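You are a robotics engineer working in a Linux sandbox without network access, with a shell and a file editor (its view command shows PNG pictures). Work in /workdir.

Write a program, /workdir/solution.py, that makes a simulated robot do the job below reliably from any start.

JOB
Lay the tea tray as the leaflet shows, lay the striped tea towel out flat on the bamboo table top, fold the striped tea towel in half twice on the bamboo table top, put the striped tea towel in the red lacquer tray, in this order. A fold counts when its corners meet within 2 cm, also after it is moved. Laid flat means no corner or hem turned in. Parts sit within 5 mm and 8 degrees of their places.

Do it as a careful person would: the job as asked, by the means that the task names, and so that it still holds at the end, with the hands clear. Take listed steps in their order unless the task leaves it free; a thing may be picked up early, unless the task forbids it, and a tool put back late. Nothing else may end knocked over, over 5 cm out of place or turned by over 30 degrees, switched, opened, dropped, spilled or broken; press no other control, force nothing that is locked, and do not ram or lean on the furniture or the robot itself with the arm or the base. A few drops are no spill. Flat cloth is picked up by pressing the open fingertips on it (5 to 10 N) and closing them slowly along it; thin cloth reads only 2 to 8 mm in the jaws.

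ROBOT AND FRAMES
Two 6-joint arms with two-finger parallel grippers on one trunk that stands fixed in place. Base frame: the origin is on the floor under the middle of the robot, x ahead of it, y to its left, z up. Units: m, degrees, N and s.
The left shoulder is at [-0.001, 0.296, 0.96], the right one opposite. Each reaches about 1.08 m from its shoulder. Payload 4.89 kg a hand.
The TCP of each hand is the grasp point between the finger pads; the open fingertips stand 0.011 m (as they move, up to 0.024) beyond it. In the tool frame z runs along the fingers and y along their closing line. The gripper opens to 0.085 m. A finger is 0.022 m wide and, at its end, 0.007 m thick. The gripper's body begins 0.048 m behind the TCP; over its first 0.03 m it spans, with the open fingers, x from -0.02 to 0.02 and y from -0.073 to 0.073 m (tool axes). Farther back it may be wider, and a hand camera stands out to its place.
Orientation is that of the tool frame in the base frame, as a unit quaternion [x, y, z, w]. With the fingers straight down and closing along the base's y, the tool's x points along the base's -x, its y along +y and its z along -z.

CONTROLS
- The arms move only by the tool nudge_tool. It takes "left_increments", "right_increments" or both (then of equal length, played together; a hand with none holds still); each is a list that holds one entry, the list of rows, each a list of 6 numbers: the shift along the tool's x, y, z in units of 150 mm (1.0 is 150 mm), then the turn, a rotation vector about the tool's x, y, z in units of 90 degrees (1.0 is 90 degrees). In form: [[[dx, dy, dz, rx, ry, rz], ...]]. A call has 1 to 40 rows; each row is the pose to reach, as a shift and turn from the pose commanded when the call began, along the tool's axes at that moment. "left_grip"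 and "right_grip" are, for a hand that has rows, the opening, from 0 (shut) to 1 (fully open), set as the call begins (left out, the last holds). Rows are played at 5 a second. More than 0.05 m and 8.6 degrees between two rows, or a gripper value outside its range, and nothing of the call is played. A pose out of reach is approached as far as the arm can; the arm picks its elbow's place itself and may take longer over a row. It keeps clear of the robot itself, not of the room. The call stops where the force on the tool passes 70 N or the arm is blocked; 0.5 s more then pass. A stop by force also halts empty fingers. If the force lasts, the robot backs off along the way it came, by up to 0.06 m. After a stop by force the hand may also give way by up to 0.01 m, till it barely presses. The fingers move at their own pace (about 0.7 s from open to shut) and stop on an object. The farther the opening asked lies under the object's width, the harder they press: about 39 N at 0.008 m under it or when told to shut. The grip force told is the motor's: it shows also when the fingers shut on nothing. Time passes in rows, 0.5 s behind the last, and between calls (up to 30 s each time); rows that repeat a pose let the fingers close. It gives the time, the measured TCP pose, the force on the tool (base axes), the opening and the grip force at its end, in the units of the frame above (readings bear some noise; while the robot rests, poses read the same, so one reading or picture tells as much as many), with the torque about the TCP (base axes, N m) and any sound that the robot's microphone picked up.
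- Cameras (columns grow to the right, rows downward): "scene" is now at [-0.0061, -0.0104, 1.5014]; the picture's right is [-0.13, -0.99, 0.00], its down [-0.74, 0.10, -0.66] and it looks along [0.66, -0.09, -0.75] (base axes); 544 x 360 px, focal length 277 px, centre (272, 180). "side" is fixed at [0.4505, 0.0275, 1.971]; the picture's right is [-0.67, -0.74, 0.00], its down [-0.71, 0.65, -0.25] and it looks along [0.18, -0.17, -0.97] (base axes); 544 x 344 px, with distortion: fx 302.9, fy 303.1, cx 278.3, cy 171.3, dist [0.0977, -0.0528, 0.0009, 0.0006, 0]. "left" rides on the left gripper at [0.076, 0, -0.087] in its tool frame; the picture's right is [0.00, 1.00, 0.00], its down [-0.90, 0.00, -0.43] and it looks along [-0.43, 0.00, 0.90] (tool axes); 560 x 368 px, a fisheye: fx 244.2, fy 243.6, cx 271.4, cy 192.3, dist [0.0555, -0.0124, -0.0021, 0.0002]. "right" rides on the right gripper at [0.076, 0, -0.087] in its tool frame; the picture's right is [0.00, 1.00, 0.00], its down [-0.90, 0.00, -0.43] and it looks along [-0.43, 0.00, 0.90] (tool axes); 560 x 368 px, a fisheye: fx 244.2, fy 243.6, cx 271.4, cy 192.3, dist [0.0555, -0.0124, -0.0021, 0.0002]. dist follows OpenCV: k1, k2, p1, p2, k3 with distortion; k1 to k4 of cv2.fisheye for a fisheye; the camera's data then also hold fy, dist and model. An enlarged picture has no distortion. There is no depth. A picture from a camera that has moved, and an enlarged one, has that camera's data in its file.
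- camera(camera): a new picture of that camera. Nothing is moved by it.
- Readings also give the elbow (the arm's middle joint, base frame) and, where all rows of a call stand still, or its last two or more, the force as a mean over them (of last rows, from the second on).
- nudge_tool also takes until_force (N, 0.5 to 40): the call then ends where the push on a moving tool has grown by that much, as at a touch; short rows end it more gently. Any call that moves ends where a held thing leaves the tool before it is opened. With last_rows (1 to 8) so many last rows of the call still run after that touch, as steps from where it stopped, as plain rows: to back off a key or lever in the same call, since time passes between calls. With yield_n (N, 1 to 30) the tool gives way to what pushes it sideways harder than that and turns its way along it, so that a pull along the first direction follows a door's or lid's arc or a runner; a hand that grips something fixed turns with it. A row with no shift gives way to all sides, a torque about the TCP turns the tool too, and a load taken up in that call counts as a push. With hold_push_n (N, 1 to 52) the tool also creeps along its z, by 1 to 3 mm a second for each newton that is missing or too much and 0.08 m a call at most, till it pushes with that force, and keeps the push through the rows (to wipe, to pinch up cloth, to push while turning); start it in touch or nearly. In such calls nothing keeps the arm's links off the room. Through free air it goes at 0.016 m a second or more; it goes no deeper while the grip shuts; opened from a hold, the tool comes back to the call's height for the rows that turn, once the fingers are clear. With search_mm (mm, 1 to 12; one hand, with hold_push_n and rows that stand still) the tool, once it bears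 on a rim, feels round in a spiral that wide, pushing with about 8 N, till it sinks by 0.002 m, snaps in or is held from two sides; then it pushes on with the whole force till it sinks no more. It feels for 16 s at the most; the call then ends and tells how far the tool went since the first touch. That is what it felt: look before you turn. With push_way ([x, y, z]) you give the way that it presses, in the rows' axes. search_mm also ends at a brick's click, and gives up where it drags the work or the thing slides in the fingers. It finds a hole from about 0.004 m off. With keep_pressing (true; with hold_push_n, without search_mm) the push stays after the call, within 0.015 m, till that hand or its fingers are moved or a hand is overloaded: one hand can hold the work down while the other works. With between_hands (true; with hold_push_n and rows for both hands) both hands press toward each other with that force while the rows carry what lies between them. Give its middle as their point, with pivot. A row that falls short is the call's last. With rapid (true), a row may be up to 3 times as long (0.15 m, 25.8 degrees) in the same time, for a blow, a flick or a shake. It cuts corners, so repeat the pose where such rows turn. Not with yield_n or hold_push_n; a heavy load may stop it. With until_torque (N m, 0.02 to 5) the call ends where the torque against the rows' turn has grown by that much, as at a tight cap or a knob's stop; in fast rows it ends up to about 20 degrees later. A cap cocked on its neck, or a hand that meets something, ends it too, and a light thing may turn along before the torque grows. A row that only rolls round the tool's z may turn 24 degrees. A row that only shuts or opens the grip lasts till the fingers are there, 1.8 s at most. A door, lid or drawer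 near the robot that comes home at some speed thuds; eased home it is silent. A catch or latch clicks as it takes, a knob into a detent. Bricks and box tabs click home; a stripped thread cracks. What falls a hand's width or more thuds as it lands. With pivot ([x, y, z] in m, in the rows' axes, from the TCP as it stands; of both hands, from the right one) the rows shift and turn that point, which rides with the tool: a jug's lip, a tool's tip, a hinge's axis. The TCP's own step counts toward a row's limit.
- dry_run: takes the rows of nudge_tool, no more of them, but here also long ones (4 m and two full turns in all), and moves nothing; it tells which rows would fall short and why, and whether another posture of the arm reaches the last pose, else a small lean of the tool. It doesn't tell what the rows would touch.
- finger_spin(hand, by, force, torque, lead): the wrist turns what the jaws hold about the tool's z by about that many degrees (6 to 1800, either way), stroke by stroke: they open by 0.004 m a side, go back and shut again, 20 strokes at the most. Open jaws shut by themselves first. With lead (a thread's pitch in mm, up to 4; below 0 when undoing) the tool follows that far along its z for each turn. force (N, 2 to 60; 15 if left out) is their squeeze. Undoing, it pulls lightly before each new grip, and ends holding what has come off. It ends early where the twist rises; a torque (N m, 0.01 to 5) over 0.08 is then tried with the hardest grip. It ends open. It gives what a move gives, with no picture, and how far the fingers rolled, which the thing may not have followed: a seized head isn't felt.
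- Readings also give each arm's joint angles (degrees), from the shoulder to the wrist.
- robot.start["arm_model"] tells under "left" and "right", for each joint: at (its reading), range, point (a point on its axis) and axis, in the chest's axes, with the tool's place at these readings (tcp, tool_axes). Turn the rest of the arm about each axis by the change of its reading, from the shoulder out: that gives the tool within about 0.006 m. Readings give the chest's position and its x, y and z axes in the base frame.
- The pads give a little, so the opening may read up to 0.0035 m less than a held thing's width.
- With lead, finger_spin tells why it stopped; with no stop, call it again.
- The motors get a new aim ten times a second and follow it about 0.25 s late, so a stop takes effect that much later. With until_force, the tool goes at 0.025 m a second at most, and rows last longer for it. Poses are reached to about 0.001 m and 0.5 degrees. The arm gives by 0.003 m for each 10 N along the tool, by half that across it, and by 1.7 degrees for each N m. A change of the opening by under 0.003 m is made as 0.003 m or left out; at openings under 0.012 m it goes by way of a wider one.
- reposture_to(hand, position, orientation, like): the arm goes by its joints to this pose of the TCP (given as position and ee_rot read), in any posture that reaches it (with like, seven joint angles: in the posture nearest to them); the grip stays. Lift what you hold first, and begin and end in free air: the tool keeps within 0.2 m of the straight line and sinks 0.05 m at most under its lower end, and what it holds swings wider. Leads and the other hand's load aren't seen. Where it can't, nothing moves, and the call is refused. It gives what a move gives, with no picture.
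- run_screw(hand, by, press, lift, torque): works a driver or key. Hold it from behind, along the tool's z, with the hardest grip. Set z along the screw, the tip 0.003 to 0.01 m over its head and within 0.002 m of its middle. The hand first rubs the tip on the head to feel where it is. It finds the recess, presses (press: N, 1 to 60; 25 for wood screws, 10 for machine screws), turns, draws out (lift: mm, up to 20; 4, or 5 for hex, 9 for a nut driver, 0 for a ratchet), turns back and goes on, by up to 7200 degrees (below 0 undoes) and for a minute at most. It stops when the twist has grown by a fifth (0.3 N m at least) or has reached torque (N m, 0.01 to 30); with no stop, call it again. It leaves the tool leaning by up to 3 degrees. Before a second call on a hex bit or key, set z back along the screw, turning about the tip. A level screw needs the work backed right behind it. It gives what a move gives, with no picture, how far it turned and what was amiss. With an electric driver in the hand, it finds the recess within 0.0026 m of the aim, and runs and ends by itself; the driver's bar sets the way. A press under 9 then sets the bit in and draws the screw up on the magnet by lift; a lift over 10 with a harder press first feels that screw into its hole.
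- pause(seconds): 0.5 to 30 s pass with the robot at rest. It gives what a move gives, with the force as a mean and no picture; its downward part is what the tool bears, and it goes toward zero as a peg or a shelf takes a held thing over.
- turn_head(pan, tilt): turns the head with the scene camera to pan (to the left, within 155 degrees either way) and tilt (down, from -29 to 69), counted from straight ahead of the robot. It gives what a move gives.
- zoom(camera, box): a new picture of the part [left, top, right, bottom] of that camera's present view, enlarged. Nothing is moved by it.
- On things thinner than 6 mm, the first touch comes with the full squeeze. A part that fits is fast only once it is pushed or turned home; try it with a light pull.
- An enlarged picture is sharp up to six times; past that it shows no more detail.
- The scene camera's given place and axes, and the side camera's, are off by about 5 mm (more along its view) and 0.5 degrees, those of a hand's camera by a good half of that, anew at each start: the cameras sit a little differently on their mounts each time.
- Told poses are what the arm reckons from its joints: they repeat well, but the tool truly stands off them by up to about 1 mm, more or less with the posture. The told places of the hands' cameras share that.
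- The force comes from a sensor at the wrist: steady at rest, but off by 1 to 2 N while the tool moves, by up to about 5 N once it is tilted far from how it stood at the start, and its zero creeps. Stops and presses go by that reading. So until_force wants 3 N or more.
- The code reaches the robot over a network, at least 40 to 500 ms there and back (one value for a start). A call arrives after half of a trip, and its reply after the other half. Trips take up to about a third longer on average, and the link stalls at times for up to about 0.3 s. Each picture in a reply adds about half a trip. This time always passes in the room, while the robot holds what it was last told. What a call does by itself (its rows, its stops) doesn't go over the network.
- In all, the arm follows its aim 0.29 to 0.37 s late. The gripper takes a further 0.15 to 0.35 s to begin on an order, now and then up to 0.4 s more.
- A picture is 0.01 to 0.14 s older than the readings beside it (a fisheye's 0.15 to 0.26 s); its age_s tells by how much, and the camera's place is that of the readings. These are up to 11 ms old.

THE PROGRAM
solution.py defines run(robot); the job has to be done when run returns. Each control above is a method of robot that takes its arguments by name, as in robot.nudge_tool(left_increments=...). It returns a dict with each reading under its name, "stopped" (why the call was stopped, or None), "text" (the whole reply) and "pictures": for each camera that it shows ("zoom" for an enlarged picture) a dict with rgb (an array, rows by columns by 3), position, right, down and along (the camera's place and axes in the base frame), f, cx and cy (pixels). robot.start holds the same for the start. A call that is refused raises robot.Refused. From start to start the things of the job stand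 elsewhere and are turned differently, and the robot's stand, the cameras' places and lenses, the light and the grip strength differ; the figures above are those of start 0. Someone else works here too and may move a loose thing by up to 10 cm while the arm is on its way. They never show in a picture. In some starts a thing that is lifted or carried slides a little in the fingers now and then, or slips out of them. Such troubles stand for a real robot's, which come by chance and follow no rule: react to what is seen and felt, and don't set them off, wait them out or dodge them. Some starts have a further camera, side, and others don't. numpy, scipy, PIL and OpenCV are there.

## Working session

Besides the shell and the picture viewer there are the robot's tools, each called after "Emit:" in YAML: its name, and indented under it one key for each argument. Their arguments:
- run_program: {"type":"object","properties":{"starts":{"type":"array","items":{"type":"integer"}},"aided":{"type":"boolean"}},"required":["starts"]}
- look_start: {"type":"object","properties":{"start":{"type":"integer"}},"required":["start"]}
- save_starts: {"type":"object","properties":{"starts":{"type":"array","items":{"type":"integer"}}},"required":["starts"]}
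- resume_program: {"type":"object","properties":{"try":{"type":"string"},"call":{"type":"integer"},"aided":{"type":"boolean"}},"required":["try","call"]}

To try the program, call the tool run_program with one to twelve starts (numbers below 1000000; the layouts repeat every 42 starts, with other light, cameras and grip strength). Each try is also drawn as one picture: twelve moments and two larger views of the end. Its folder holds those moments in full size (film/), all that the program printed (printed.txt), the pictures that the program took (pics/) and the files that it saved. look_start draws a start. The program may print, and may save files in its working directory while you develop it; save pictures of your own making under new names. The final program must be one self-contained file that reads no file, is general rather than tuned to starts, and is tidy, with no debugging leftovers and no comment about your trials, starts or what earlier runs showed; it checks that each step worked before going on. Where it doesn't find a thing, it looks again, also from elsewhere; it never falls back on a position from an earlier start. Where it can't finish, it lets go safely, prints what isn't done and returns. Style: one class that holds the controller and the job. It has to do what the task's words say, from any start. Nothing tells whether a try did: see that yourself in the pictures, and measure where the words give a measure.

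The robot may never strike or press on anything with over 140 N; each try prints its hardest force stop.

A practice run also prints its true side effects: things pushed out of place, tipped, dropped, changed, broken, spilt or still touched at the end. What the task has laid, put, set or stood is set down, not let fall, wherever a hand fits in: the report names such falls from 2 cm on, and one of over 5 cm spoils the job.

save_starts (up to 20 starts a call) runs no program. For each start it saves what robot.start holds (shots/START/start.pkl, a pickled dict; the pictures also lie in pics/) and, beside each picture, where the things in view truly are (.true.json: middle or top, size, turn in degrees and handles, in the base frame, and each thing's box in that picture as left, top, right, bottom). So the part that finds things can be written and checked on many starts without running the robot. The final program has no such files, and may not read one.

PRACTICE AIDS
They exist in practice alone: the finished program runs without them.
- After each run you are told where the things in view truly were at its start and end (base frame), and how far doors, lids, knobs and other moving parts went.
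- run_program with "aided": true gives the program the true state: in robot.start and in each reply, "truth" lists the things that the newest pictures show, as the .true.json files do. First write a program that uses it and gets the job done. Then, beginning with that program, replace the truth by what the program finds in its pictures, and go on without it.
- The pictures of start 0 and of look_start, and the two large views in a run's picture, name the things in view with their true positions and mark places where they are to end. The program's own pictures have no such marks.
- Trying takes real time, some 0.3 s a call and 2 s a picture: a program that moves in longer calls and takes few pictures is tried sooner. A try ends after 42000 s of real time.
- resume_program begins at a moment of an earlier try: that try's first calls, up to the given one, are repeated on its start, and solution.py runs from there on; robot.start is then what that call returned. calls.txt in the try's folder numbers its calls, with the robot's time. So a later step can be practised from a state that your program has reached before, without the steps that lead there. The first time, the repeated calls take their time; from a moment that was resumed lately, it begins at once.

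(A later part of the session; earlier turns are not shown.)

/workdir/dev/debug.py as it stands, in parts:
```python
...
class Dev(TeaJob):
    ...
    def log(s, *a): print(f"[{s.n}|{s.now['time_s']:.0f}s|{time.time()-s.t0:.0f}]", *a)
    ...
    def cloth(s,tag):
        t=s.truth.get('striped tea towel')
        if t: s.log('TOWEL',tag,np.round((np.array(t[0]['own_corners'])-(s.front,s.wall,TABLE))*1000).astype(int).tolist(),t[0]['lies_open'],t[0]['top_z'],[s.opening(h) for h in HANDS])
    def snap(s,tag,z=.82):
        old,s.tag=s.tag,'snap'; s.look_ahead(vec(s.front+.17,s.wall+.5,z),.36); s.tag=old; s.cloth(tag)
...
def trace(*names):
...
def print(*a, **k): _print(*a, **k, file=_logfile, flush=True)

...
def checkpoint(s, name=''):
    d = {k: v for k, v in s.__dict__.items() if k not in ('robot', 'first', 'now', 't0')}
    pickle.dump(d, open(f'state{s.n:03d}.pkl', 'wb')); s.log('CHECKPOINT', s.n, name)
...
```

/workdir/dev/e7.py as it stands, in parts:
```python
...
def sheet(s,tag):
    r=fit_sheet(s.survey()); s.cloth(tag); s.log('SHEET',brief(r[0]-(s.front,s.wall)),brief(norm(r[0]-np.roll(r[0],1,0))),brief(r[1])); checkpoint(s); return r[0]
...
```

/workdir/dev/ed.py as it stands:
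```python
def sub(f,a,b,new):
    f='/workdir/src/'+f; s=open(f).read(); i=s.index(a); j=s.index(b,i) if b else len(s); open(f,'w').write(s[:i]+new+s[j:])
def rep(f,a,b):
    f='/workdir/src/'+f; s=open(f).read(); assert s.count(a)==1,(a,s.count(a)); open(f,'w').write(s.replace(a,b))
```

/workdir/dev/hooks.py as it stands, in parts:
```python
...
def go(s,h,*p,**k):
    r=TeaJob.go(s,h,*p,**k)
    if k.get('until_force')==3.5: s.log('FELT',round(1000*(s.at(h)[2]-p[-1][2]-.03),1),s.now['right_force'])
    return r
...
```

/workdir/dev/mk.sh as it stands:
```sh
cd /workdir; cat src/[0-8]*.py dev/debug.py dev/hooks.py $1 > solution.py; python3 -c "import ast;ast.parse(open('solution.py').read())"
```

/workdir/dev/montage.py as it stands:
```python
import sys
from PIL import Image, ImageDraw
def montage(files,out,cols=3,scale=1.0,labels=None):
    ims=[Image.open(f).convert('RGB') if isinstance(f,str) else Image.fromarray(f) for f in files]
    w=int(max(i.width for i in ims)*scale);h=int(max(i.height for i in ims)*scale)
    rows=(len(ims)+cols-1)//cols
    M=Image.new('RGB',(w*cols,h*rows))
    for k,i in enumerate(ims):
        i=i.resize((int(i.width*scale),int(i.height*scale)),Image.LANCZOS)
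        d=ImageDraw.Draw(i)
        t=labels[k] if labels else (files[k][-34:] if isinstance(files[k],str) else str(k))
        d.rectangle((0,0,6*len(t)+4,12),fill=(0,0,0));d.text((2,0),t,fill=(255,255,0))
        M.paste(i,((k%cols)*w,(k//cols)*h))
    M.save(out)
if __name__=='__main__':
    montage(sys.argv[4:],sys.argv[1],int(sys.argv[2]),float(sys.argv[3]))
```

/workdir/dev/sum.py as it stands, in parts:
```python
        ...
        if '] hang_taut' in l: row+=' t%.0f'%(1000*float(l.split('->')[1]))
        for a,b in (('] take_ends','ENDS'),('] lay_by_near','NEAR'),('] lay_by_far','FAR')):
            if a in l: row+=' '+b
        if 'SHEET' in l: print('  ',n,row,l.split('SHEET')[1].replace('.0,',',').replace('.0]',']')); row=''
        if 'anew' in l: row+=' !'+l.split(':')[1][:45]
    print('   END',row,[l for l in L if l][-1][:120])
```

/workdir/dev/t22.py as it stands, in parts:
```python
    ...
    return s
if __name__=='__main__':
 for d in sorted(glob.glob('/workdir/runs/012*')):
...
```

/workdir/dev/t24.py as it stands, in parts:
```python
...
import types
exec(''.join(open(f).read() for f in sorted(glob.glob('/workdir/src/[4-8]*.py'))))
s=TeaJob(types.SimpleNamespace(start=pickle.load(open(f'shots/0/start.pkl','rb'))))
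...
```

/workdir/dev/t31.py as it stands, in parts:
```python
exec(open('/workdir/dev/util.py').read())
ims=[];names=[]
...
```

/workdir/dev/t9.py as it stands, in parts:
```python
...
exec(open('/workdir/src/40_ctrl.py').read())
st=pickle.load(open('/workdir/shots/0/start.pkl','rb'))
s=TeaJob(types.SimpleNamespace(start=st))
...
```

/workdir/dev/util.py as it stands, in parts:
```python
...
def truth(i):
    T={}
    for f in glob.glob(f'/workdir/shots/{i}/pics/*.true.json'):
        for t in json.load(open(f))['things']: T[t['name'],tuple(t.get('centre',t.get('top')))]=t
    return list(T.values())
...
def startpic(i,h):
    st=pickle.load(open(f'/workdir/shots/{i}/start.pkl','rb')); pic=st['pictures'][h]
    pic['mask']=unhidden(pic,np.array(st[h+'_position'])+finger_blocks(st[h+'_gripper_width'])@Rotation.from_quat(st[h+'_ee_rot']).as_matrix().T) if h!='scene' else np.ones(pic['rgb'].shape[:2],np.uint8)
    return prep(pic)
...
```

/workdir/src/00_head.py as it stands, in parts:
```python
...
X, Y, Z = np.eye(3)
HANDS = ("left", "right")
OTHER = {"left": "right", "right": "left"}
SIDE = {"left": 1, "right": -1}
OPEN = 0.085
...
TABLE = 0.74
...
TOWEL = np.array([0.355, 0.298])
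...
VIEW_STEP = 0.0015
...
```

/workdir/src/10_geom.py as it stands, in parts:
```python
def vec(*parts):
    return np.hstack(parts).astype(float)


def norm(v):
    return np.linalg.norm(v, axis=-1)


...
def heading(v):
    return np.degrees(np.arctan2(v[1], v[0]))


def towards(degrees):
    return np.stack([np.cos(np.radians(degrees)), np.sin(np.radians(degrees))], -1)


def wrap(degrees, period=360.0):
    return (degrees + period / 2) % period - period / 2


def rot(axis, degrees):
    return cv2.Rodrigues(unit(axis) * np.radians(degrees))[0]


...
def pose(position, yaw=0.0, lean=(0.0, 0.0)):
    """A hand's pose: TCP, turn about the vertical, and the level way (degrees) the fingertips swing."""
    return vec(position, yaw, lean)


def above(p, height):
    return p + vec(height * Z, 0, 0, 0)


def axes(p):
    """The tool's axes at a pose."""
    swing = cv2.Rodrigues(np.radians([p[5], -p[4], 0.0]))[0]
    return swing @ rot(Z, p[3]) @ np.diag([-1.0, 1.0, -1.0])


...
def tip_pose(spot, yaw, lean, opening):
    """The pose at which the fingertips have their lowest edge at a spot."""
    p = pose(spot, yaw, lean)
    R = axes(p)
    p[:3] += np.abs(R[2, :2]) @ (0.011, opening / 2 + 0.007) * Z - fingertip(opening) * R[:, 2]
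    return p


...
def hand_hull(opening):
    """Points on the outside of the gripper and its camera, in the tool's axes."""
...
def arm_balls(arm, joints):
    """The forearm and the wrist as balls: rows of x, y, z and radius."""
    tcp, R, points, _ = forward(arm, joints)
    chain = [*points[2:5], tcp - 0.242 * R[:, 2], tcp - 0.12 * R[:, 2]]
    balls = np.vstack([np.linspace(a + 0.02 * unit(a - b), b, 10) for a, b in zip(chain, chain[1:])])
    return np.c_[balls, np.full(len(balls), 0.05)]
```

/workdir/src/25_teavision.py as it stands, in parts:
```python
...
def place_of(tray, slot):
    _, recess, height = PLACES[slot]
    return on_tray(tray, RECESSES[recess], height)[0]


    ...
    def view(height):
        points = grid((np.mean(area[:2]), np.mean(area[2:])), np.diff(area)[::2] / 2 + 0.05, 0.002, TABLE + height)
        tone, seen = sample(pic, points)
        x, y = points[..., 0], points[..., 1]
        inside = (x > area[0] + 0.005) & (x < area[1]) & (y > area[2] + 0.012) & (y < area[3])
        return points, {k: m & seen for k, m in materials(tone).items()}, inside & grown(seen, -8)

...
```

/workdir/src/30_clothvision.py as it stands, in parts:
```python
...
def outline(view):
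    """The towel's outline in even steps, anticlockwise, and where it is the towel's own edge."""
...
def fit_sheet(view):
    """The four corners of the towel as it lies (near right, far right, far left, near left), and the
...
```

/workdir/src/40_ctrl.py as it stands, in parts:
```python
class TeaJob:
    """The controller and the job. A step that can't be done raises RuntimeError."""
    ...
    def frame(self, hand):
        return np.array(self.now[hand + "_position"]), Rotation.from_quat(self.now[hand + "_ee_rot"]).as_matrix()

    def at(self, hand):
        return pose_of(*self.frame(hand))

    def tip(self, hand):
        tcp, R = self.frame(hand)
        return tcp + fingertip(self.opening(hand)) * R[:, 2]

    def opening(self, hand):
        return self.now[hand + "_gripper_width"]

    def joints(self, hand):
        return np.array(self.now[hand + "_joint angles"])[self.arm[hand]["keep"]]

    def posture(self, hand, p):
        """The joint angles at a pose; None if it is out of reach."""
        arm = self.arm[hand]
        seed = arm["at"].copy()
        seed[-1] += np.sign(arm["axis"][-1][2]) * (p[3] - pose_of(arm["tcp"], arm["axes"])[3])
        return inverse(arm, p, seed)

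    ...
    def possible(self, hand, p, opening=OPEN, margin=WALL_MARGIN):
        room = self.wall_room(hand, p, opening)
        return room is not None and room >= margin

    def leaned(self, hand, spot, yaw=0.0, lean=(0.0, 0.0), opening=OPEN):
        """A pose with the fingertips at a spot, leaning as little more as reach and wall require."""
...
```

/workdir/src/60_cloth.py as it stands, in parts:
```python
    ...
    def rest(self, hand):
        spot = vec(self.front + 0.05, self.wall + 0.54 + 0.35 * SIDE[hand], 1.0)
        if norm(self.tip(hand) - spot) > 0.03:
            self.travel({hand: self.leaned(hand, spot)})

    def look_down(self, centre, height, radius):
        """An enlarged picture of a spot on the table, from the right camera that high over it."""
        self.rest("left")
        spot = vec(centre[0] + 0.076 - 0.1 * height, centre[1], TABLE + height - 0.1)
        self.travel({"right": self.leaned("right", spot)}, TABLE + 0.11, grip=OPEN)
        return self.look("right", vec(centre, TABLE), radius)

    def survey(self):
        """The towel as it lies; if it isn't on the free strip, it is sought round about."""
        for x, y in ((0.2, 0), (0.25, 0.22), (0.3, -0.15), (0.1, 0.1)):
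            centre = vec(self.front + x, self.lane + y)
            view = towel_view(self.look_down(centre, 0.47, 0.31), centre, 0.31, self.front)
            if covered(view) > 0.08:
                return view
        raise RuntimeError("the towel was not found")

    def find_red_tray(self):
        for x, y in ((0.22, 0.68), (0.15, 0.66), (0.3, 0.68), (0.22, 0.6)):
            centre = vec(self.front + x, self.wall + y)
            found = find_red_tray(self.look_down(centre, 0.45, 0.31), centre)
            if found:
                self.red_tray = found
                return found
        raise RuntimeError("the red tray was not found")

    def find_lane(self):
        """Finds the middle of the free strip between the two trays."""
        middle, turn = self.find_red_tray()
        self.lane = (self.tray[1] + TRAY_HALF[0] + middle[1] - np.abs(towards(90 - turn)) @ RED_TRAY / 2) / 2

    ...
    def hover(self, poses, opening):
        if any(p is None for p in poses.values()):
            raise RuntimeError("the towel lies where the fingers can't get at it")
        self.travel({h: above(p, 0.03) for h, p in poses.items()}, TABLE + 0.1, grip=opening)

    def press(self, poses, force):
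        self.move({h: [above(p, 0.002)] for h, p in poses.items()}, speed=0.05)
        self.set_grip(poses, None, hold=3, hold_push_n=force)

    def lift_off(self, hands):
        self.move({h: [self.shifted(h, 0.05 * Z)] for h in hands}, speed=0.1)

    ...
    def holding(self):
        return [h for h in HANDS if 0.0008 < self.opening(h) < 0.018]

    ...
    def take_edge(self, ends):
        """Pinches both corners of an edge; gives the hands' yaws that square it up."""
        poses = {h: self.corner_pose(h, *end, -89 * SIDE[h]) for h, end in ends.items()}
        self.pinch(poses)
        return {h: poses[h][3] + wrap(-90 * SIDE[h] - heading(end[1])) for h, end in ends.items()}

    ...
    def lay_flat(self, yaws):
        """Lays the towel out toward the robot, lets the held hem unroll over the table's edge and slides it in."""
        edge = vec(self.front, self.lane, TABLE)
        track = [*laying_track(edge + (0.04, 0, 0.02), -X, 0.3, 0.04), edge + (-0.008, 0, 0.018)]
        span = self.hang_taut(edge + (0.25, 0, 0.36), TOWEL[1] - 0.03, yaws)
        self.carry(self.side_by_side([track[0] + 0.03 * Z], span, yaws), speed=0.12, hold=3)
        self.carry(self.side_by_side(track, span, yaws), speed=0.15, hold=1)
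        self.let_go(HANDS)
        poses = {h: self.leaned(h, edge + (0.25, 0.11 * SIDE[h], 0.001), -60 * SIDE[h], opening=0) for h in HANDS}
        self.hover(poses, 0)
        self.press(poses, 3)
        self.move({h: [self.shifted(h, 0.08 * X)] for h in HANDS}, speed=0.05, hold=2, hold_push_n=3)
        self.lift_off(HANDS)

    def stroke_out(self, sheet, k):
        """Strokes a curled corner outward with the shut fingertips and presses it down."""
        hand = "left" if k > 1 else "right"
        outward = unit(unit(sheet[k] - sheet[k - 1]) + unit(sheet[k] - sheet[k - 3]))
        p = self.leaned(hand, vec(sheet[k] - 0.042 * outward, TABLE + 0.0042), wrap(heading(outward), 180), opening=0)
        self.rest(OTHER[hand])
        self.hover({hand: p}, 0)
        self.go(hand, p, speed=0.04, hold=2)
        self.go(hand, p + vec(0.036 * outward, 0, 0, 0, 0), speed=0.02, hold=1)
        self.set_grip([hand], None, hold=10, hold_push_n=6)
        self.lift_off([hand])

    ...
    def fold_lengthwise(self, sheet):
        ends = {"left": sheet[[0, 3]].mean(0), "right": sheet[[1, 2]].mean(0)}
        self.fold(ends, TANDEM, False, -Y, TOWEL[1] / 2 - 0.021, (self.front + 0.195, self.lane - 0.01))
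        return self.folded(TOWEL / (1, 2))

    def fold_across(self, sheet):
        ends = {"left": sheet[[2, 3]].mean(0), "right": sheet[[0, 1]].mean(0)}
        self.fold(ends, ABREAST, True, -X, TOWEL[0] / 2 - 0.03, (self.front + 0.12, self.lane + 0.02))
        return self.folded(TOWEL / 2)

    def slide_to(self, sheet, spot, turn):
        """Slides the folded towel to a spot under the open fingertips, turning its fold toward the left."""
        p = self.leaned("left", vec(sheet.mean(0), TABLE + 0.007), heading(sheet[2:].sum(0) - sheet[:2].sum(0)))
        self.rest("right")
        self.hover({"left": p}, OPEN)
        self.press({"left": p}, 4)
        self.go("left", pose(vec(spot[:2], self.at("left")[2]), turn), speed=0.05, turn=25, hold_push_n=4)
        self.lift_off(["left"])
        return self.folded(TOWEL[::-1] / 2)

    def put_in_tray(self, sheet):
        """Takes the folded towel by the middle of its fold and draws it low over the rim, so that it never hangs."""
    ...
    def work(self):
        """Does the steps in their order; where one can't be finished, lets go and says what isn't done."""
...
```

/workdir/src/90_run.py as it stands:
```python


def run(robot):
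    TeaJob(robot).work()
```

View /workdir/view/m.jpg

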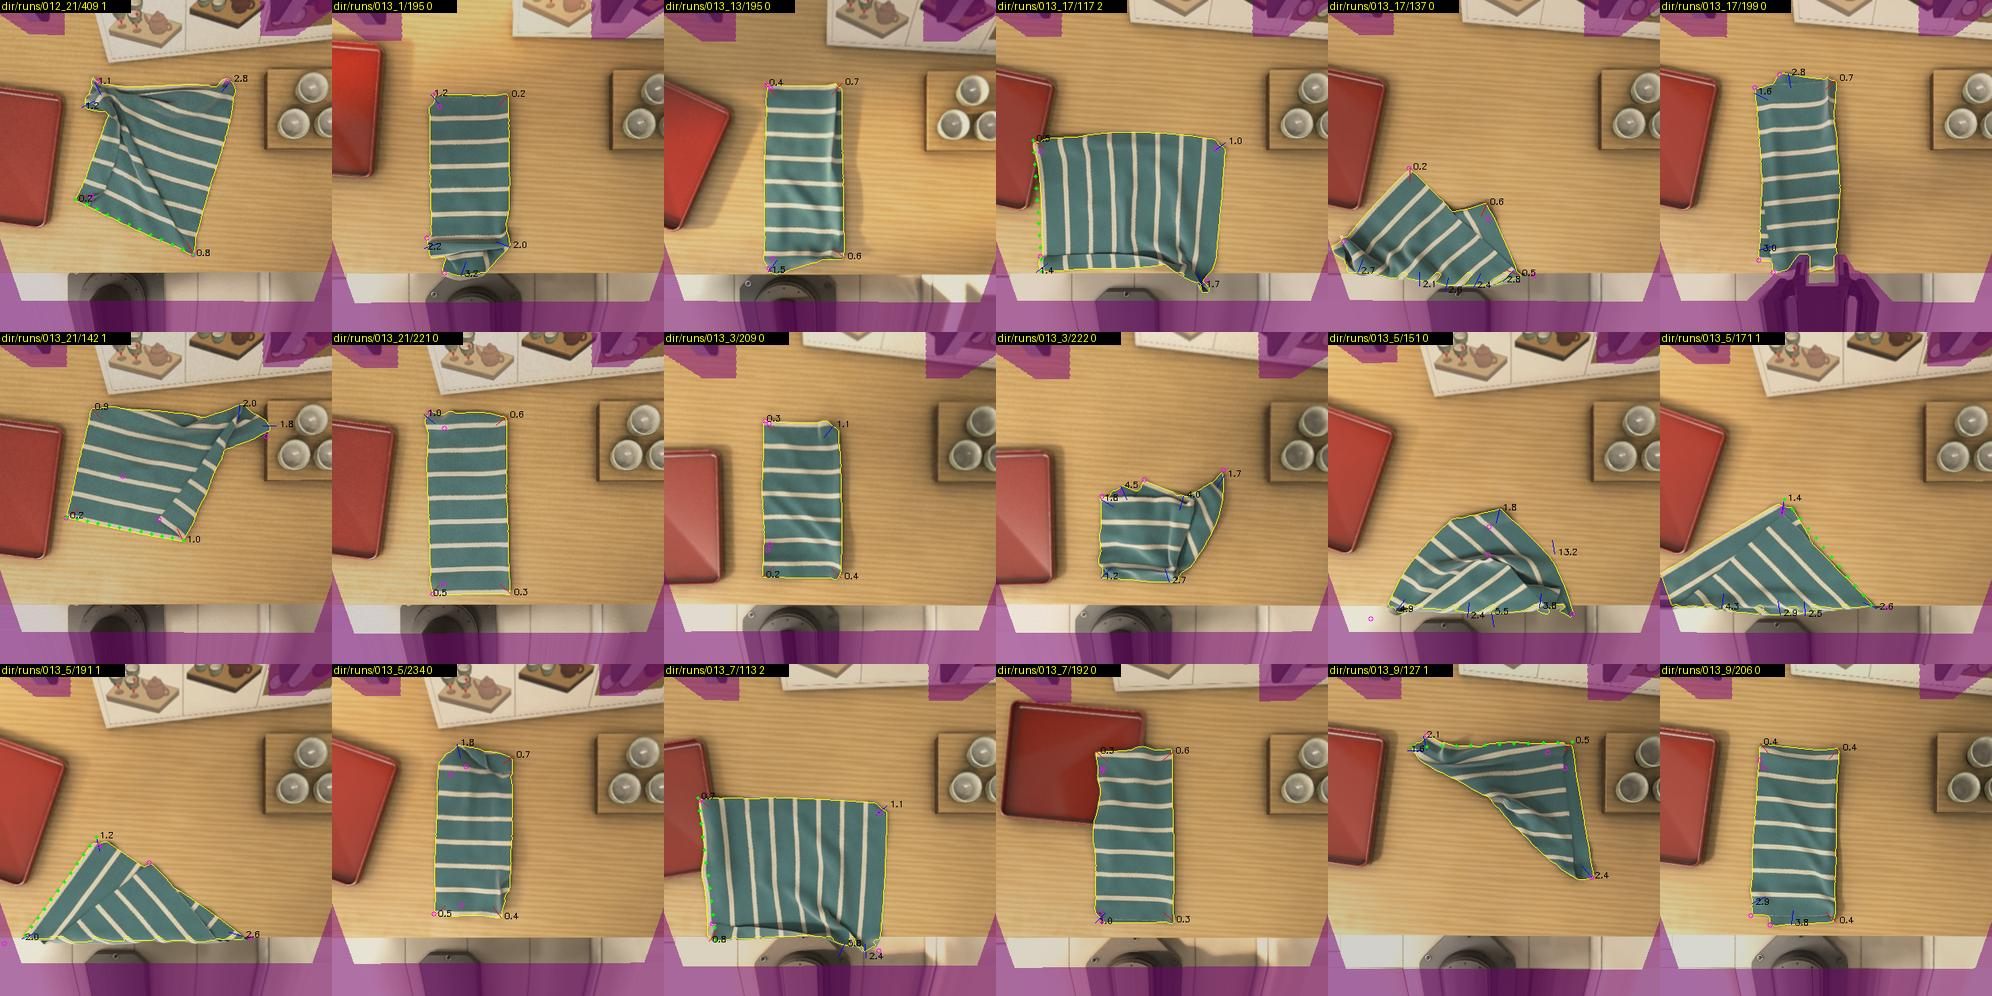

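```bash
cd /workdir && python3 - <<'E'
exec(open('/workdir/dev/ed.py').read())
rep('60_cloth.py','((0.2, 0), (0.25, 0.22)','((0.2, 0.03), (0.25, 0.22)')
E
cat > dev/fake.py <<'E'
exec(open('/workdir/dev/util.py').read())
exec(compile(''.join(open(f).read() for f in sorted(glob.glob('/workdir/src/[4-8]*.py'))),'job','exec'))
import types,traceback
class Fake(TeaJob):
    def play(s,rows,grip=None,**o):
        s.now=dict(s.now); who=[f.name for f in traceback.extract_stack() if f.filename=='job'][:2]
        for k in list(range(0,len(next(iter(rows.values()))),3))+[-1]:
            for h,P in rows.items():
                j=s.posture(h,P[k])
                if j is None: s.notes.add(('UNREACH',h,*who)); j=s.joints(h)
                J=np.array(s.now[h+'_joint angles']); J[s.arm[h]['keep']]=j
                s.now.update({h+'_position':P[k][:3],h+'_ee_rot':Rotation.from_matrix(axes(P[k])).as_quat(),h+'_joint angles':J})
                if grip is not None: s.now[h+'_gripper_width']=max(grip,.003*bool(o))
            B=[np.vstack([arm_balls(s.arm[h],s.joints(h)),np.c_[s.frame(h)[0]+hand_hull(s.opening(h))@s.frame(h)[1].T,np.zeros(len(hand_hull(0)))]]) for h in HANDS]
            g=(norm(B[0][:,None,:3]-B[1][None,:,:3])-B[0][:,3:]-B[1][:,3]).min()
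            if g<.012: s.gaps[tuple(who)]=min(round(g,3),s.gaps.get(tuple(who),1))
    def look(s,*a): return None
def fake(F,W,M,turn,back=.393):
    s=Fake(types.SimpleNamespace(start=pickle.load(open('/workdir/shots/0/start.pkl','rb')))); s.notes=set(); s.gaps={}
    s.front,s.wall,s.back,s.tray,s.red_tray=F,W,F+back,vec(F+.297,W+.15,90),(vec(F,W)+M,turn)
    s.seated={k:place_of(s.tray,k) for k in range(5)}
    globals()['find_red_tray']=lambda *a:s.red_tray
    s.find_lane(); return s
def rect(c,size,a=0): return c+np.array([(-1,-1),(1,-1),(1,1),(-1,1)])*size/2@rot(Z,a)[:2,:2].T
def one(a):
    s=fake(*a); F=s.front; c=rect(vec(F+.198,s.lane),TOWEL); out=[]
    def t(name,f):
        try: r=f(); return r
        except RuntimeError as e: out.append((name,str(e)))
    for w,idx in ((-X,(3,0)),(X,(2,1))):
        ends={h:(c[i],-SIDE[h]*Y[:2],-w[:2]) for h,i in zip(HANDS,idx)}
        y=t('edge',lambda:s.take_edge(ends)); out.append([s.at(h)[3:].round().tolist() for h in HANDS])
        if y: t('lay',lambda:(s.lay_flat if w[0]<0 else s.draw_over_edge)(y))
        t('look',lambda:s.look_down(vec(F+.2,s.lane+.03),.47,.31))
    s.take_edge({h:(c[i],-SIDE[h]*Y[:2],X[:2]) for h,i in zip(HANDS,(3,0))}); t('doubled',s.lay_doubled)
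    for k in range(4): t('stroke',lambda:s.stroke_out(c,k)); out.append(s.at('left' if k>1 else 'right')[3:].round().tolist())
    nxt=iter([rect(vec(F+.195,s.lane+.045),TOWEL/(1,2)),rect(vec(F+.18,s.lane+.02),TOWEL/2),rect(s.red_tray[0]-.235*towards(a[3]+90),TOWEL[::-1]/2,a[3])])
    s.folded=lambda size:(s.look_down(vec(F+.2,s.lane+.03),.47,.31),next(nxt))[1]
    s.look_down(vec(F+.2,s.lane+.03),.47,.31)
    globals()['towel_view']=globals()['lies_as']=lambda *a:1
    t('fold',lambda:s.put_in_tray(s.fold_across(s.fold_lengthwise(c))))
    for h in HANDS: s.rest(h)
    return a,out,s.notes,s.gaps
if __name__=='__main__':
    import multiprocessing as mp
    A=[(F,W,M,t) for F in (.335,.535) for W in (-.585,-.69) for M,t in (((.31,.8),-5),((.15,.77),3),((.23,.76),-24),((.19,.78),18))]
    for r in mp.Pool(4).imap(one,A): print(str(r).replace('np.float64','').replace('.0,',',').replace('.0]',']'))
E
nproc; time OMP_NUM_THREADS=1 python3 dev/fake.py
```

```text
2
((0.335, -0.585, (0.31, 0.8), -5), [[[-90, 0, 0], [90, 0, 0]], [[-90, 0, 0], [90, 0, 0]], [45, 0, 0], [-45, 0, 0], [45, 0, 0], [-45, 0, 0]], set(), {})
((0.335, -0.585, (0.15, 0.77), 3), [[[-90, 0, 0], [90, 0, 0]], [[-90, 0, 0], [90, 0, 0]], [45, 0, 0], [-45, 0, 0], [45, 0, 0], [-45, 0, 0]], set(), {})
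((0.335, -0.585, (0.23, 0.76), -24), [[[-90, 0, 0], [90, 0, 0]], [[-90, 0, 0], [90, 0, 0]], [45, 0, 0], [-45, 0, 0], [45, 0, 0], [-45, 0, 0]], set(), {})
((0.335, -0.585, (0.19, 0.78), 18), [[[-90, 0, 0], [90, 0, 0]], [[-90, 0, 0], [90, 0, 0]], [45, 0, 0], [-45, 0, 0], [45, 0, 0], [-45, 0, 0]], set(), {})
((0.335, -0.69, (0.31, 0.8), -5), [[[-90, 0, 0], [90, 0, 0]], [[-90, 0, 0], [90, 0, 0]], [45, 0, 0], [-45, 0, 0], [45, 0, 0], [-45, 0, 0]], {('UNREACH', 'right', 'fold_across', 'fold'), ('UNREACH', 'right', 'fold_across', 'look_down')}, {})
((0.335, -0.69, (0.15, 0.77), 3), [[[-90, 0, 0], [90, 0, 0]], [[-90, 0, 0], [90, 0, 0]], [45, 0, 0], [-45, 0, 0], [45, 0, 0], [-45, 0, 0]], {('UNREACH', 'right', 'fold_across', 'fold'), ('UNREACH', 'right', 'fold_across', 'look_down')}, {})
((0.335, -0.69, (0.23, 0.76), -24), [[[-90, 0, 0], [90, 0, 0]], [[-90, 0, 0], [90, 0, 0]], [45, 0, 0], [-45, 0, 0], [45, 0, 0], [-45, 0, 0]], {('UNREACH', 'right', 'fold_across', 'fold'), ('UNREACH', 'right', 'fold_across', 'look_down')}, {})
((0.335, -0.69, (0.19, 0.78), 18), [[[-90, 0, 0], [90, 0, 0]], [[-90, 0, 0], [90, 0, 0]], [45, 0, 0], [-45, 0, 0], [45, 0, 0], [-45, 0, 0]], {('UNREACH', 'right', 'fold_across', 'fold'), ('UNREACH', 'right', 'fold_across', 'look_down')}, {})
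((0.535, -0.585, (0.31, 0.8), -5), [[[-90, 0, 0], [90, 0, 0]], [[-90, 0, -10], [90, 0, 0]], [45, 0, 0], [-45, 0, 0], [45, 4, -2], [-45, 0, 0]], {('UNREACH', 'left', 'stroke_out', 'hover'), ('UNREACH', 'left', 'lay_flat', 'lift_off'), ('UNREACH', 'left', 'look_down', 'rest')}, {})
((0.535, -0.585, (0.15, 0.77), 3), [[[-90, 0, 0], [90, 0, 0]], [[-90, 0, -10], [90, 0, 0]], [45, 0, 0], [-45, 0, 0], [45, 4, -2], [-45, 0, 0]], {('UNREACH', 'left', 'stroke_out', 'go'), ('UNREACH', 'left', 'stroke_out', 'set_grip'), ('UNREACH', 'left', 'stroke_out', 'lift_off'), ('UNREACH', 'left', 'lay_flat', 'move'), ('UNREACH', 'left', 'stroke_out', 'hover'), ('UNREACH', 'left', 'lay_flat', 'lift_off'), ('UNREACH', 'left', 'look_down', 'rest')}, {})
((0.535, -0.585, (0.23, 0.76), -24), [[[-90, 0, 0], [90, 0, 0]], [[-90, 0, -20], [90, 0, 0]], [45, 0, 0], [-45, 0, 0], [45, 4, -2], [-45, 0, 0]], {('UNREACH', 'left', 'stroke_out', 'go'), ('UNREACH', 'left', 'stroke_out', 'set_grip'), ('UNREACH', 'left', 'stroke_out', 'lift_off'), ('UNREACH', 'left', 'lay_flat', 'move'), ('UNREACH', 'left', 'stroke_out', 'hover'), ('UNREACH', 'left', 'lay_flat', 'lift_off'), ('UNREACH', 'left', 'look_down', 'rest')}, {})
((0.535, -0.585, (0.19, 0.78), 18), [[[-90, 0, 0], [90, 0, 0]], [[-90, 0, -10], [90, 0, 0]], [45, 0, 0], [-45, 0, 0], [45, 4, -2], [-45, 0, 0]], {('UNREACH', 'left', 'stroke_out', 'go'), ('UNREACH', 'left', 'stroke_out', 'set_grip'), ('UNREACH', 'left', 'stroke_out', 'lift_off'), ('UNREACH', 'left', 'lay_flat', 'move'), ('UNREACH', 'left', 'stroke_out', 'hover'), ('UNREACH', 'left', 'lay_flat', 'lift_off'), ('UNREACH', 'left', 'look_down', 'rest')}, {})
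((0.535, -0.69, (0.31, 0.8), -5), [[[-90, 0, 0], [90, 0, 0]], [[-90, 0, -30], [90, 0, 0]], [45, 0, 0], [-45, 0, 0], [45, 13, -8], [-45, 0, 0]], {('UNREACH', 'left', 'fold_lengthwise', 'look_down'), ('UNREACH', 'left', 'put_in_tray', 'slide_to'), ('UNREACH', 'left', 'stroke_out', 'lift_off'), ('UNREACH', 'left', 'lay_flat', 'move'), ('UNREACH', 'left', 'lay_flat', 'lift_off'), ('UNREACH', 'left', 'stroke_out', 'hover'), ('UNREACH', 'left', 'fold_lengthwise', 'fold'), ('UNREACH', 'left', 'look_down', 'rest')}, {})
((0.535, -0.69, (0.15, 0.77), 3), [[[-90, 0, 0], [90, 0, 0]], [[-90, 0, -30], [90, 0, 0]], [45, 0, 0], [-45, 0, 0], [45, 13, -8], [-45, 0, 0]], {('UNREACH', 'left', 'fold_lengthwise', 'look_down'), ('UNREACH', 'left', 'stroke_out', 'go'), ('UNREACH', 'left', 'stroke_out', 'set_grip'), ('UNREACH', 'left', 'stroke_out', 'lift_off'), ('UNREACH', 'left', 'lay_flat', 'move'), ('UNREACH', 'left', 'lay_flat', 'lift_off'), ('UNREACH', 'left', 'stroke_out', 'hover'), ('UNREACH', 'left', 'fold_lengthwise', 'fold'), ('UNREACH', 'left', 'look_down', 'rest')}, {})
((0.535, -0.69, (0.23, 0.76), -24), [[[-90, 0, 0], [90, 0, 0]], [[-0, 30, 0], [90, 0, 0]], [45, 0, 0], [-45, 0, 0], [45, 17, -11], [-45, 0, 0]], {('UNREACH', 'left', 'fold_lengthwise', 'look_down'), ('UNREACH', 'left', 'look_down', 'rest'), ('UNREACH', 'left', 'lay_flat', 'move'), ('UNREACH', 'left', 'stroke_out', 'hover'), ('UNREACH', 'left', 'lay_flat', 'lift_off'), ('UNREACH', 'left', 'fold_lengthwise', 'fold')}, {})
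((0.535, -0.69, (0.19, 0.78), 18), [[[-90, 0, 0], [90, 0, 0]], [[-0, 30, 0], [90, 0, 0]], [45, 0, 0], [-45, 0, 0], [45, 17, -11], [-45, 0, 0]], {('UNREACH', 'left', 'fold_lengthwise', 'look_down'), ('UNREACH', 'left', 'put_in_tray', 'slide_to'), ('UNREACH', 'left', 'look_down', 'rest'), ('UNREACH', 'left', 'lay_flat', 'move'), ('UNREACH', 'left', 'lay_flat', 'lift_off'), ('UNREACH', 'left', 'fold_lengthwise', 'fold')}, {})
real	1m37.153s
user	2m31.650s
sys	0m38.142s
```

```bash
cd /workdir && python3 - <<'E'
exec(open('/workdir/dev/ed.py').read())
f='60_cloth.py'
rep(f,'''        poses = {h: self.leaned(h, edge + (0.25, 0.11 * SIDE[h], 0.001), -60 * SIDE[h], opening=0) for h in HANDS}
''','''        poses = {h: self.leaned(h, edge + (0.34, 0.11 * SIDE[h], 0.001), -60 * SIDE[h], opening=0) - pose(0.09 * X)
                 for h in HANDS}
''')
rep(f,'''        p = self.leaned(hand, vec(sheet[k] - 0.042 * outward, TABLE + 0.0042), wrap(heading(outward), 180), opening=0)
        self.rest(OTHER[hand])
        self.hover({hand: p}, 0)
        self.go(hand, p, speed=0.04, hold=2)
        self.go(hand, p + vec(0.036 * outward, 0, 0, 0, 0), speed=0.02, hold=1)
''','''        corner = self.leaned(hand, vec(sheet[k], TABLE + 0.0042), wrap(heading(outward), 180), opening=0)
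        start, end = (corner - pose(vec(inside * outward, 0)) for inside in (0.042, 0.006))
        self.rest(OTHER[hand])
        self.hover({hand: start}, 0)
        self.go(hand, start, speed=0.04, hold=2)
        self.go(hand, end, speed=0.02, hold=1)
''')
rep(f,'(self.front + 0.12, self.lane + 0.02))','(self.front + 0.16, self.lane + 0.02))')
s=open('/workdir/dev/fake.py').read()
s=s.replace("if j is None: s.notes.add(('UNREACH',h,*who)); j=s.joints(h)","""if j is None:
                    j=s.joints(h)
                    if P[k][2]<TABLE+.045 or h in s.holding(): s.notes.add((h,*who,str((P[k]-vec(s.front,s.lane,TABLE,0,0,0)).round(2).tolist())))""").replace("(((.31,.8),-5),((.15,.77),3),((.23,.76),-24),((.19,.78),18))","(((.31,.8),-5),((.23,.76),-24))").replace("Pool(4)","Pool(2)")
open('/workdir/dev/fake.py','w').write(s)
E
time OMP_NUM_THREADS=1 python3 dev/fake.py
```

```text
((0.335, -0.585, (0.31, 0.8), -5), [[[-90, 0, 0], [90, 0, 0]], [[-90, 0, 0], [90, 0, 0]], [45, 0, 0], [-45, 0, 0], [45, 0, 0], [-45, 0, 0]], set(), {})
((0.335, -0.585, (0.23, 0.76), -24), [[[-90, 0, 0], [90, 0, 0]], [[-90, 0, 0], [90, 0, 0]], [45, 0, 0], [-45, 0, 0], [45, 0, 0], [-45, 0, 0]], set(), {})
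((0.335, -0.69, (0.31, 0.8), -5), [[[-90, 0, 0], [90, 0, 0]], [[-90, 0, 0], [90, 0, 0]], [45, 0, 0], [-45, 0, 0], [45, 0, 0], [-45, 0, 0]], set(), {})
((0.335, -0.69, (0.23, 0.76), -24), [[[-90, 0, 0], [90, 0, 0]], [[-90, 0, 0], [90, 0, 0]], [45, 0, 0], [-45, 0, 0], [45, 0, 0], [-45, 0, 0]], set(), {})
((0.535, -0.585, (0.31, 0.8), -5), [[[-90, 0, 0], [90, 0, 0]], [[-90, 0, -10], [90, 0, 0]], [45, 0, 0], [-45, 0, 0], [45, 5, -2], [-45, 0, 0]], set(), {})
((0.535, -0.585, (0.23, 0.76), -24), [[[-90, 0, 0], [90, 0, 0]], [[-90, 0, -20], [90, 0, 0]], [45, 0, 0], [-45, 0, 0], [45, 9, -4], [-45, 0, 0]], set(), {})
((0.535, -0.69, (0.31, 0.8), -5), [[[-90, 0, 0], [90, 0, 0]], [[-90, 0, -30], [90, 0, 0]], [45, 0, 0], [-45, 0, 0], [45, 17, -10], [-45, 0, 0]], {('left', 'put_in_tray', 'slide_to', '[0.29, 0.09, 0.02, -2.5, 0, 0]'), ('left', 'fold_lengthwise', 'fold', '[0.03, -0.03, 0.04, 0, 20, 35]'), ('left', 'put_in_tray', 'slide_to', '[0.25, 0.07, 0.02, 27.5, 0, 0]'), ('left', 'put_in_tray', 'slide_to', '[0.27, 0.08, 0.02, 12.5, 0, 0]'), ('left', 'put_in_tray', 'slide_to', '[0.23, 0.06, 0.02, 42.5, 0, 0]'), ('left', 'put_in_tray', 'slide_to', '[0.29, 0.09, 0.02, -5, 0, 0]'), ('left', 'put_in_tray', 'slide_to', '[0.29, 0.09, 0.03, -5, 0, 0]')}, {})
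((0.535, -0.69, (0.23, 0.76), -24), [[[-90, 0, 0], [90, 0, 0]], [[-0, 30, 0], [90, 0, 0]], [45, 0, 0], [-45, 0, 0], [45, 17, -10], [-45, 0, 0]], set(), {})
real	0m55.141s
user	1m22.916s
sys	0m21.628s
```

```bash
cd /workdir && cat > /tmp/t.py <<'E'
__name__='x'
exec(open('/workdir/dev/fake.py').read())
s=fake(.535,-.69,(.31,.8),-5); print(s.lane,s.arm['left']['range'])
for y in (-.15,-.1,0):
  for yaw in (-90,0,45,90):
    print(y,yaw,[(x,s.posture('left',pose((x,y,.76),yaw)) is not None) for x in (.7,.75,.8,.85,.9)],s.posture('left',pose((.7,y,.76),yaw)))
print(s.posture('left',pose((.82,-.13,.76),0)),s.posture('left',pose((.8,-.13,.76),0)))
E
python3 /tmp/t.py
```

```text
-0.21763375426572532 [[-170.  170.]
 [ -95.  112.]
 [   2.  164.]
 [ -66.  273.]
 [-170.  170.]
 [-175.  175.]]
-0.15 -90 [(0.7, True), (0.75, True), (0.8, False), (0.85, False), (0.9, False)] [ 32.7057  64.0321  47.508  111.5362  89.9947 -57.2971]
-0.15 0 [(0.7, True), (0.75, True), (0.8, False), (0.85, False), (0.9, False)] [ 32.6984  64.0262  47.5201 111.5424  89.9947  32.6956]
-0.15 45 [(0.7, True), (0.75, True), (0.8, False), (0.85, False), (0.9, False)] [ 32.6975  64.0161  47.5408 111.553   89.9947  77.6947]
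-0.15 90 [(0.7, True), (0.75, True), (0.8, False), (0.85, False), (0.9, False)] [ 32.6996  64.0085  47.5565 111.561   89.9947 122.6968]
-0.1 -90 [(0.7, True), (0.75, True), (0.8, True), (0.85, False), (0.9, False)] [ 29.7553  58.9291  57.9454 116.8759  89.994  -60.2476]
-0.1 0 [(0.7, True), (0.75, True), (0.8, True), (0.85, False), (0.9, False)] [ 29.7476  58.9249  57.9541 116.8803  89.994   29.7448]
-0.1 45 [(0.7, True), (0.75, True), (0.8, True), (0.85, False), (0.9, False)] [ 29.7465  58.9165  57.9711 116.889   89.994   74.7436]
-0.1 90 [(0.7, True), (0.75, True), (0.8, True), (0.85, False), (0.9, False)] [ 29.7485  58.9099  57.9846 116.8959  89.994  119.7456]
0 -90 [(0.7, True), (0.75, True), (0.8, True), (0.85, True), (0.9, False)] [ 23.2092  51.3204  73.4342 124.7522  89.9945 -66.7935]
0 0 [(0.7, True), (0.75, True), (0.8, True), (0.85, True), (0.9, False)] [ 23.2009  51.3182  73.4387 124.7545  89.9945  23.1982]
0 45 [(0.7, True), (0.75, True), (0.8, True), (0.85, True), (0.9, False)] [ 23.1992  51.3114  73.4524 124.7614  89.9945  68.1965]
0 90 [(0.7, True), (0.75, True), (0.8, True), (0.85, True), (0.9, False)] [ 23.2009  51.3056  73.4642 124.7674  89.9945 113.1982]
None None
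```

```bash
cd /workdir && python3 - <<'E'
exec(open('/workdir/dev/ed.py').read())
f='60_cloth.py'
sub(f,'        p = self.leaned("left", vec(sheet.mean(0), TABLE + 0.007)','        self.lift_off(["left"])\n        return self.folded','''        across = heading(sheet[2:].sum(0) - sheet[:2].sum(0))
        track = np.linspace(vec(sheet.mean(0), across - 45), vec(spot[:2], turn - 45), 7)
        for tilt in (0, 10, 20):
            path = [tip_pose(vec(x, y, TABLE + 0.007), yaw, tilt * towards(yaw), OPEN) for x, y, yaw in track]
            if all(self.possible("left", above(p, 0.03)) for p in path):
                break
        self.rest("right")
        self.hover({"left": path[0]}, OPEN)
        self.press({"left": path[0]}, 4)
        sunk = self.at("left")[2] - path[0][2]
        self.go("left", *(above(p, sunk) for p in path[1:]), speed=0.05, turn=25, hold_push_n=4)
''')
E
cat > dev/hooks.py <<'E'
V={}; LIMIT=4800
trace('take_part','set_part_down','locate','inspect_tray','hang_taut','take_ends','lay_doubled','take_short_edge','take_edge','draw_over_edge','lay_flat','stroke_out','fetch','put_towel_down','put_in_tray','find_red_tray','lay_tea_tray')
_brief=brief
def brief(v): return 'view' if isinstance(v,dict) and 'towel' in v else _brief(v)
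def carry(s,*a,**k):
    try: TeaJob.carry(s,*a,**k)
    finally: s.snap('carry')
def pinch(s,p,*a,**k):
    n=s.n
    try: TeaJob.pinch(s,p,*a,**k)
    finally: s.log('pinch',brief(p),'retry' if s.n-n>5+5*k.get('layered',0) else '',[s.opening(h) for h in p])
    if 'layered' in k or 'force' in k: peek(s,'pinched',list(p),.06)
def slip_off(s,hands,by):
    peek(s,'laid',hands,.09); TeaJob.slip_off(s,hands,by)
def survey(s,*a):
    old,s.tag=s.tag,'survey'; v=TeaJob.survey(s,*a); s.tag=old; return v
Dev.carry=carry; Dev.pinch=pinch; Dev.survey=survey; Dev.slip_off=slip_off; _lies=lies_as
def lies_as(view,size,tol):
    r=fit_sheet(view); ok=_lies(view,size,tol); S.cloth('check%d'%round(np.log2(TOWEL.prod()/size.prod())))
    S.log('SHEET',ok is not None,r and (np.round(1000*norm(r[0]-np.roll(r[0],-1,0))).tolist(),brief(r[1]),np.round(1000*norm(outline(view)[0]-r[0][:,None]).min(1)).tolist()),'area %.3f'%(view['towel'].sum()*VIEW_STEP**2/size.prod())); checkpoint(S)
    if time.time()-S.t0>LIMIT and size.prod()>.1: raise KeyError('time')
    return ok
def peek(s,tag,hands=('right',),r=.07):
    old,s.tag=s.tag,tag
    for h in hands: s.look(h,s.tip(h),r)
    s.tag=old; s.cloth(tag); s.log('   tips',[np.round(1000*(s.tip(h)-(s.front,s.wall,TABLE))).tolist() for h in HANDS],[s.now[h+'_force'] for h in HANDS])
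def meet(s,tag):
    c=np.array(s.truth['striped tea towel'][0]['own_corners']); d=norm(c[:,None]-c)[np.triu_indices(4,1)]
    s.log('MEET',tag,np.round(1000*d).astype(int).tolist())
E
cat > dev/e9.py <<'E'
def run(robot):
    global S
    s=S=Dev(robot)
    try:
        s.work(); s.log('END')
    except Exception: print(traceback.format_exc())
E
python3 - <<'E'
s=open('/workdir/dev/sum.py').read()
s=s.replace("(('] take_ends','ENDS'),('] lay_by_near','NEAR'),('] lay_by_far','FAR'))","(('] lay_doubled','DOUBLED'),('] take_short_edge','short'),('] take_edge','edge'),('] draw_over','DRAWN'),('] lay_flat','FLAT'),('] stroke_out','STROKE'),('] fetch','FETCH'),('] SHORT','(short!)'),('] STOP','(stop!)'),('] GAP','(gap!)'))")
s=s.replace("if 'anew' in l:","if 'anew' in l or 'Stopped' in l:")
open('/workdir/dev/sum.py','w').write(s)
E
sed -i 's/for F in (.335,.535) for W in (-.585,-.69)/for F,W in ((.335,-.585),(.535,-.69))/' dev/fake.py; OMP_NUM_THREADS=1 python3 dev/fake.py; sh dev/mk.sh dev/e9.py
```

```text
((0.335, -0.585, (0.31, 0.8), -5), [[[-90, 0, 0], [90, 0, 0]], [[-90, 0, 0], [90, 0, 0]], [45, 0, 0], [-45, 0, 0], [45, 0, 0], [-45, 0, 0]], set(), {})
((0.335, -0.585, (0.23, 0.76), -24), [[[-90, 0, 0], [90, 0, 0]], [[-90, 0, 0], [90, 0, 0]], [45, 0, 0], [-45, 0, 0], [45, 0, 0], [-45, 0, 0]], set(), {})
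((0.535, -0.69, (0.31, 0.8), -5), [[[-90, 0, 0], [90, 0, 0]], [[-90, 0, -30], [90, 0, 0]], [45, 0, 0], [-45, 0, 0], [45, 17, -10], [-45, 0, 0]], {('left', 'fold_lengthwise', 'fold', '[0.03, -0.03, 0.04, 0, 20, 35]')}, {})
((0.535, -0.69, (0.23, 0.76), -24), [[[-90, 0, 0], [90, 0, 0]], [[-0, 30, 0], [90, 0, 0]], [45, 0, 0], [-45, 0, 0], [45, 17, -10], [-45, 0, 0]], {('left', 'put_in_tray', 'slide_to', '[0.18, 0.02, 0.02, 42.89, 14.57, 13.54]'), ('left', 'put_in_tray', 'slide_to', '[0.18, 0.02, 0.02, 45, 14.14, 14.14]')}, {})
```

```bash
cd /workdir && python3 - <<'E'
exec(open('/workdir/dev/ed.py').read())
f='60_cloth.py'
rep(f,'across - 45), vec(spot[:2], turn - 45)','across - 60), vec(spot[:2], turn - 60)')
rep(f,'(self.front + 0.16, self.lane + 0.02))','(max(self.front + 0.12, 0.5), self.lane + 0.04))')
E
OMP_NUM_THREADS=1 python3 dev/fake.py | cut -c 120-; sh dev/mk.sh dev/e9.py
```

```text
 0, 0], [-45, 0, 0]], set(), {})
5, 0, 0], [-45, 0, 0]], set(), {})
, 17, -10], [-45, 0, 0]], {('left', 'fold_lengthwise', 'fold', '[0.03, -0.03, 0.04, 0, 20, 35]')}, {})
, 17, -10], [-45, 0, 0]], set(), {})
```

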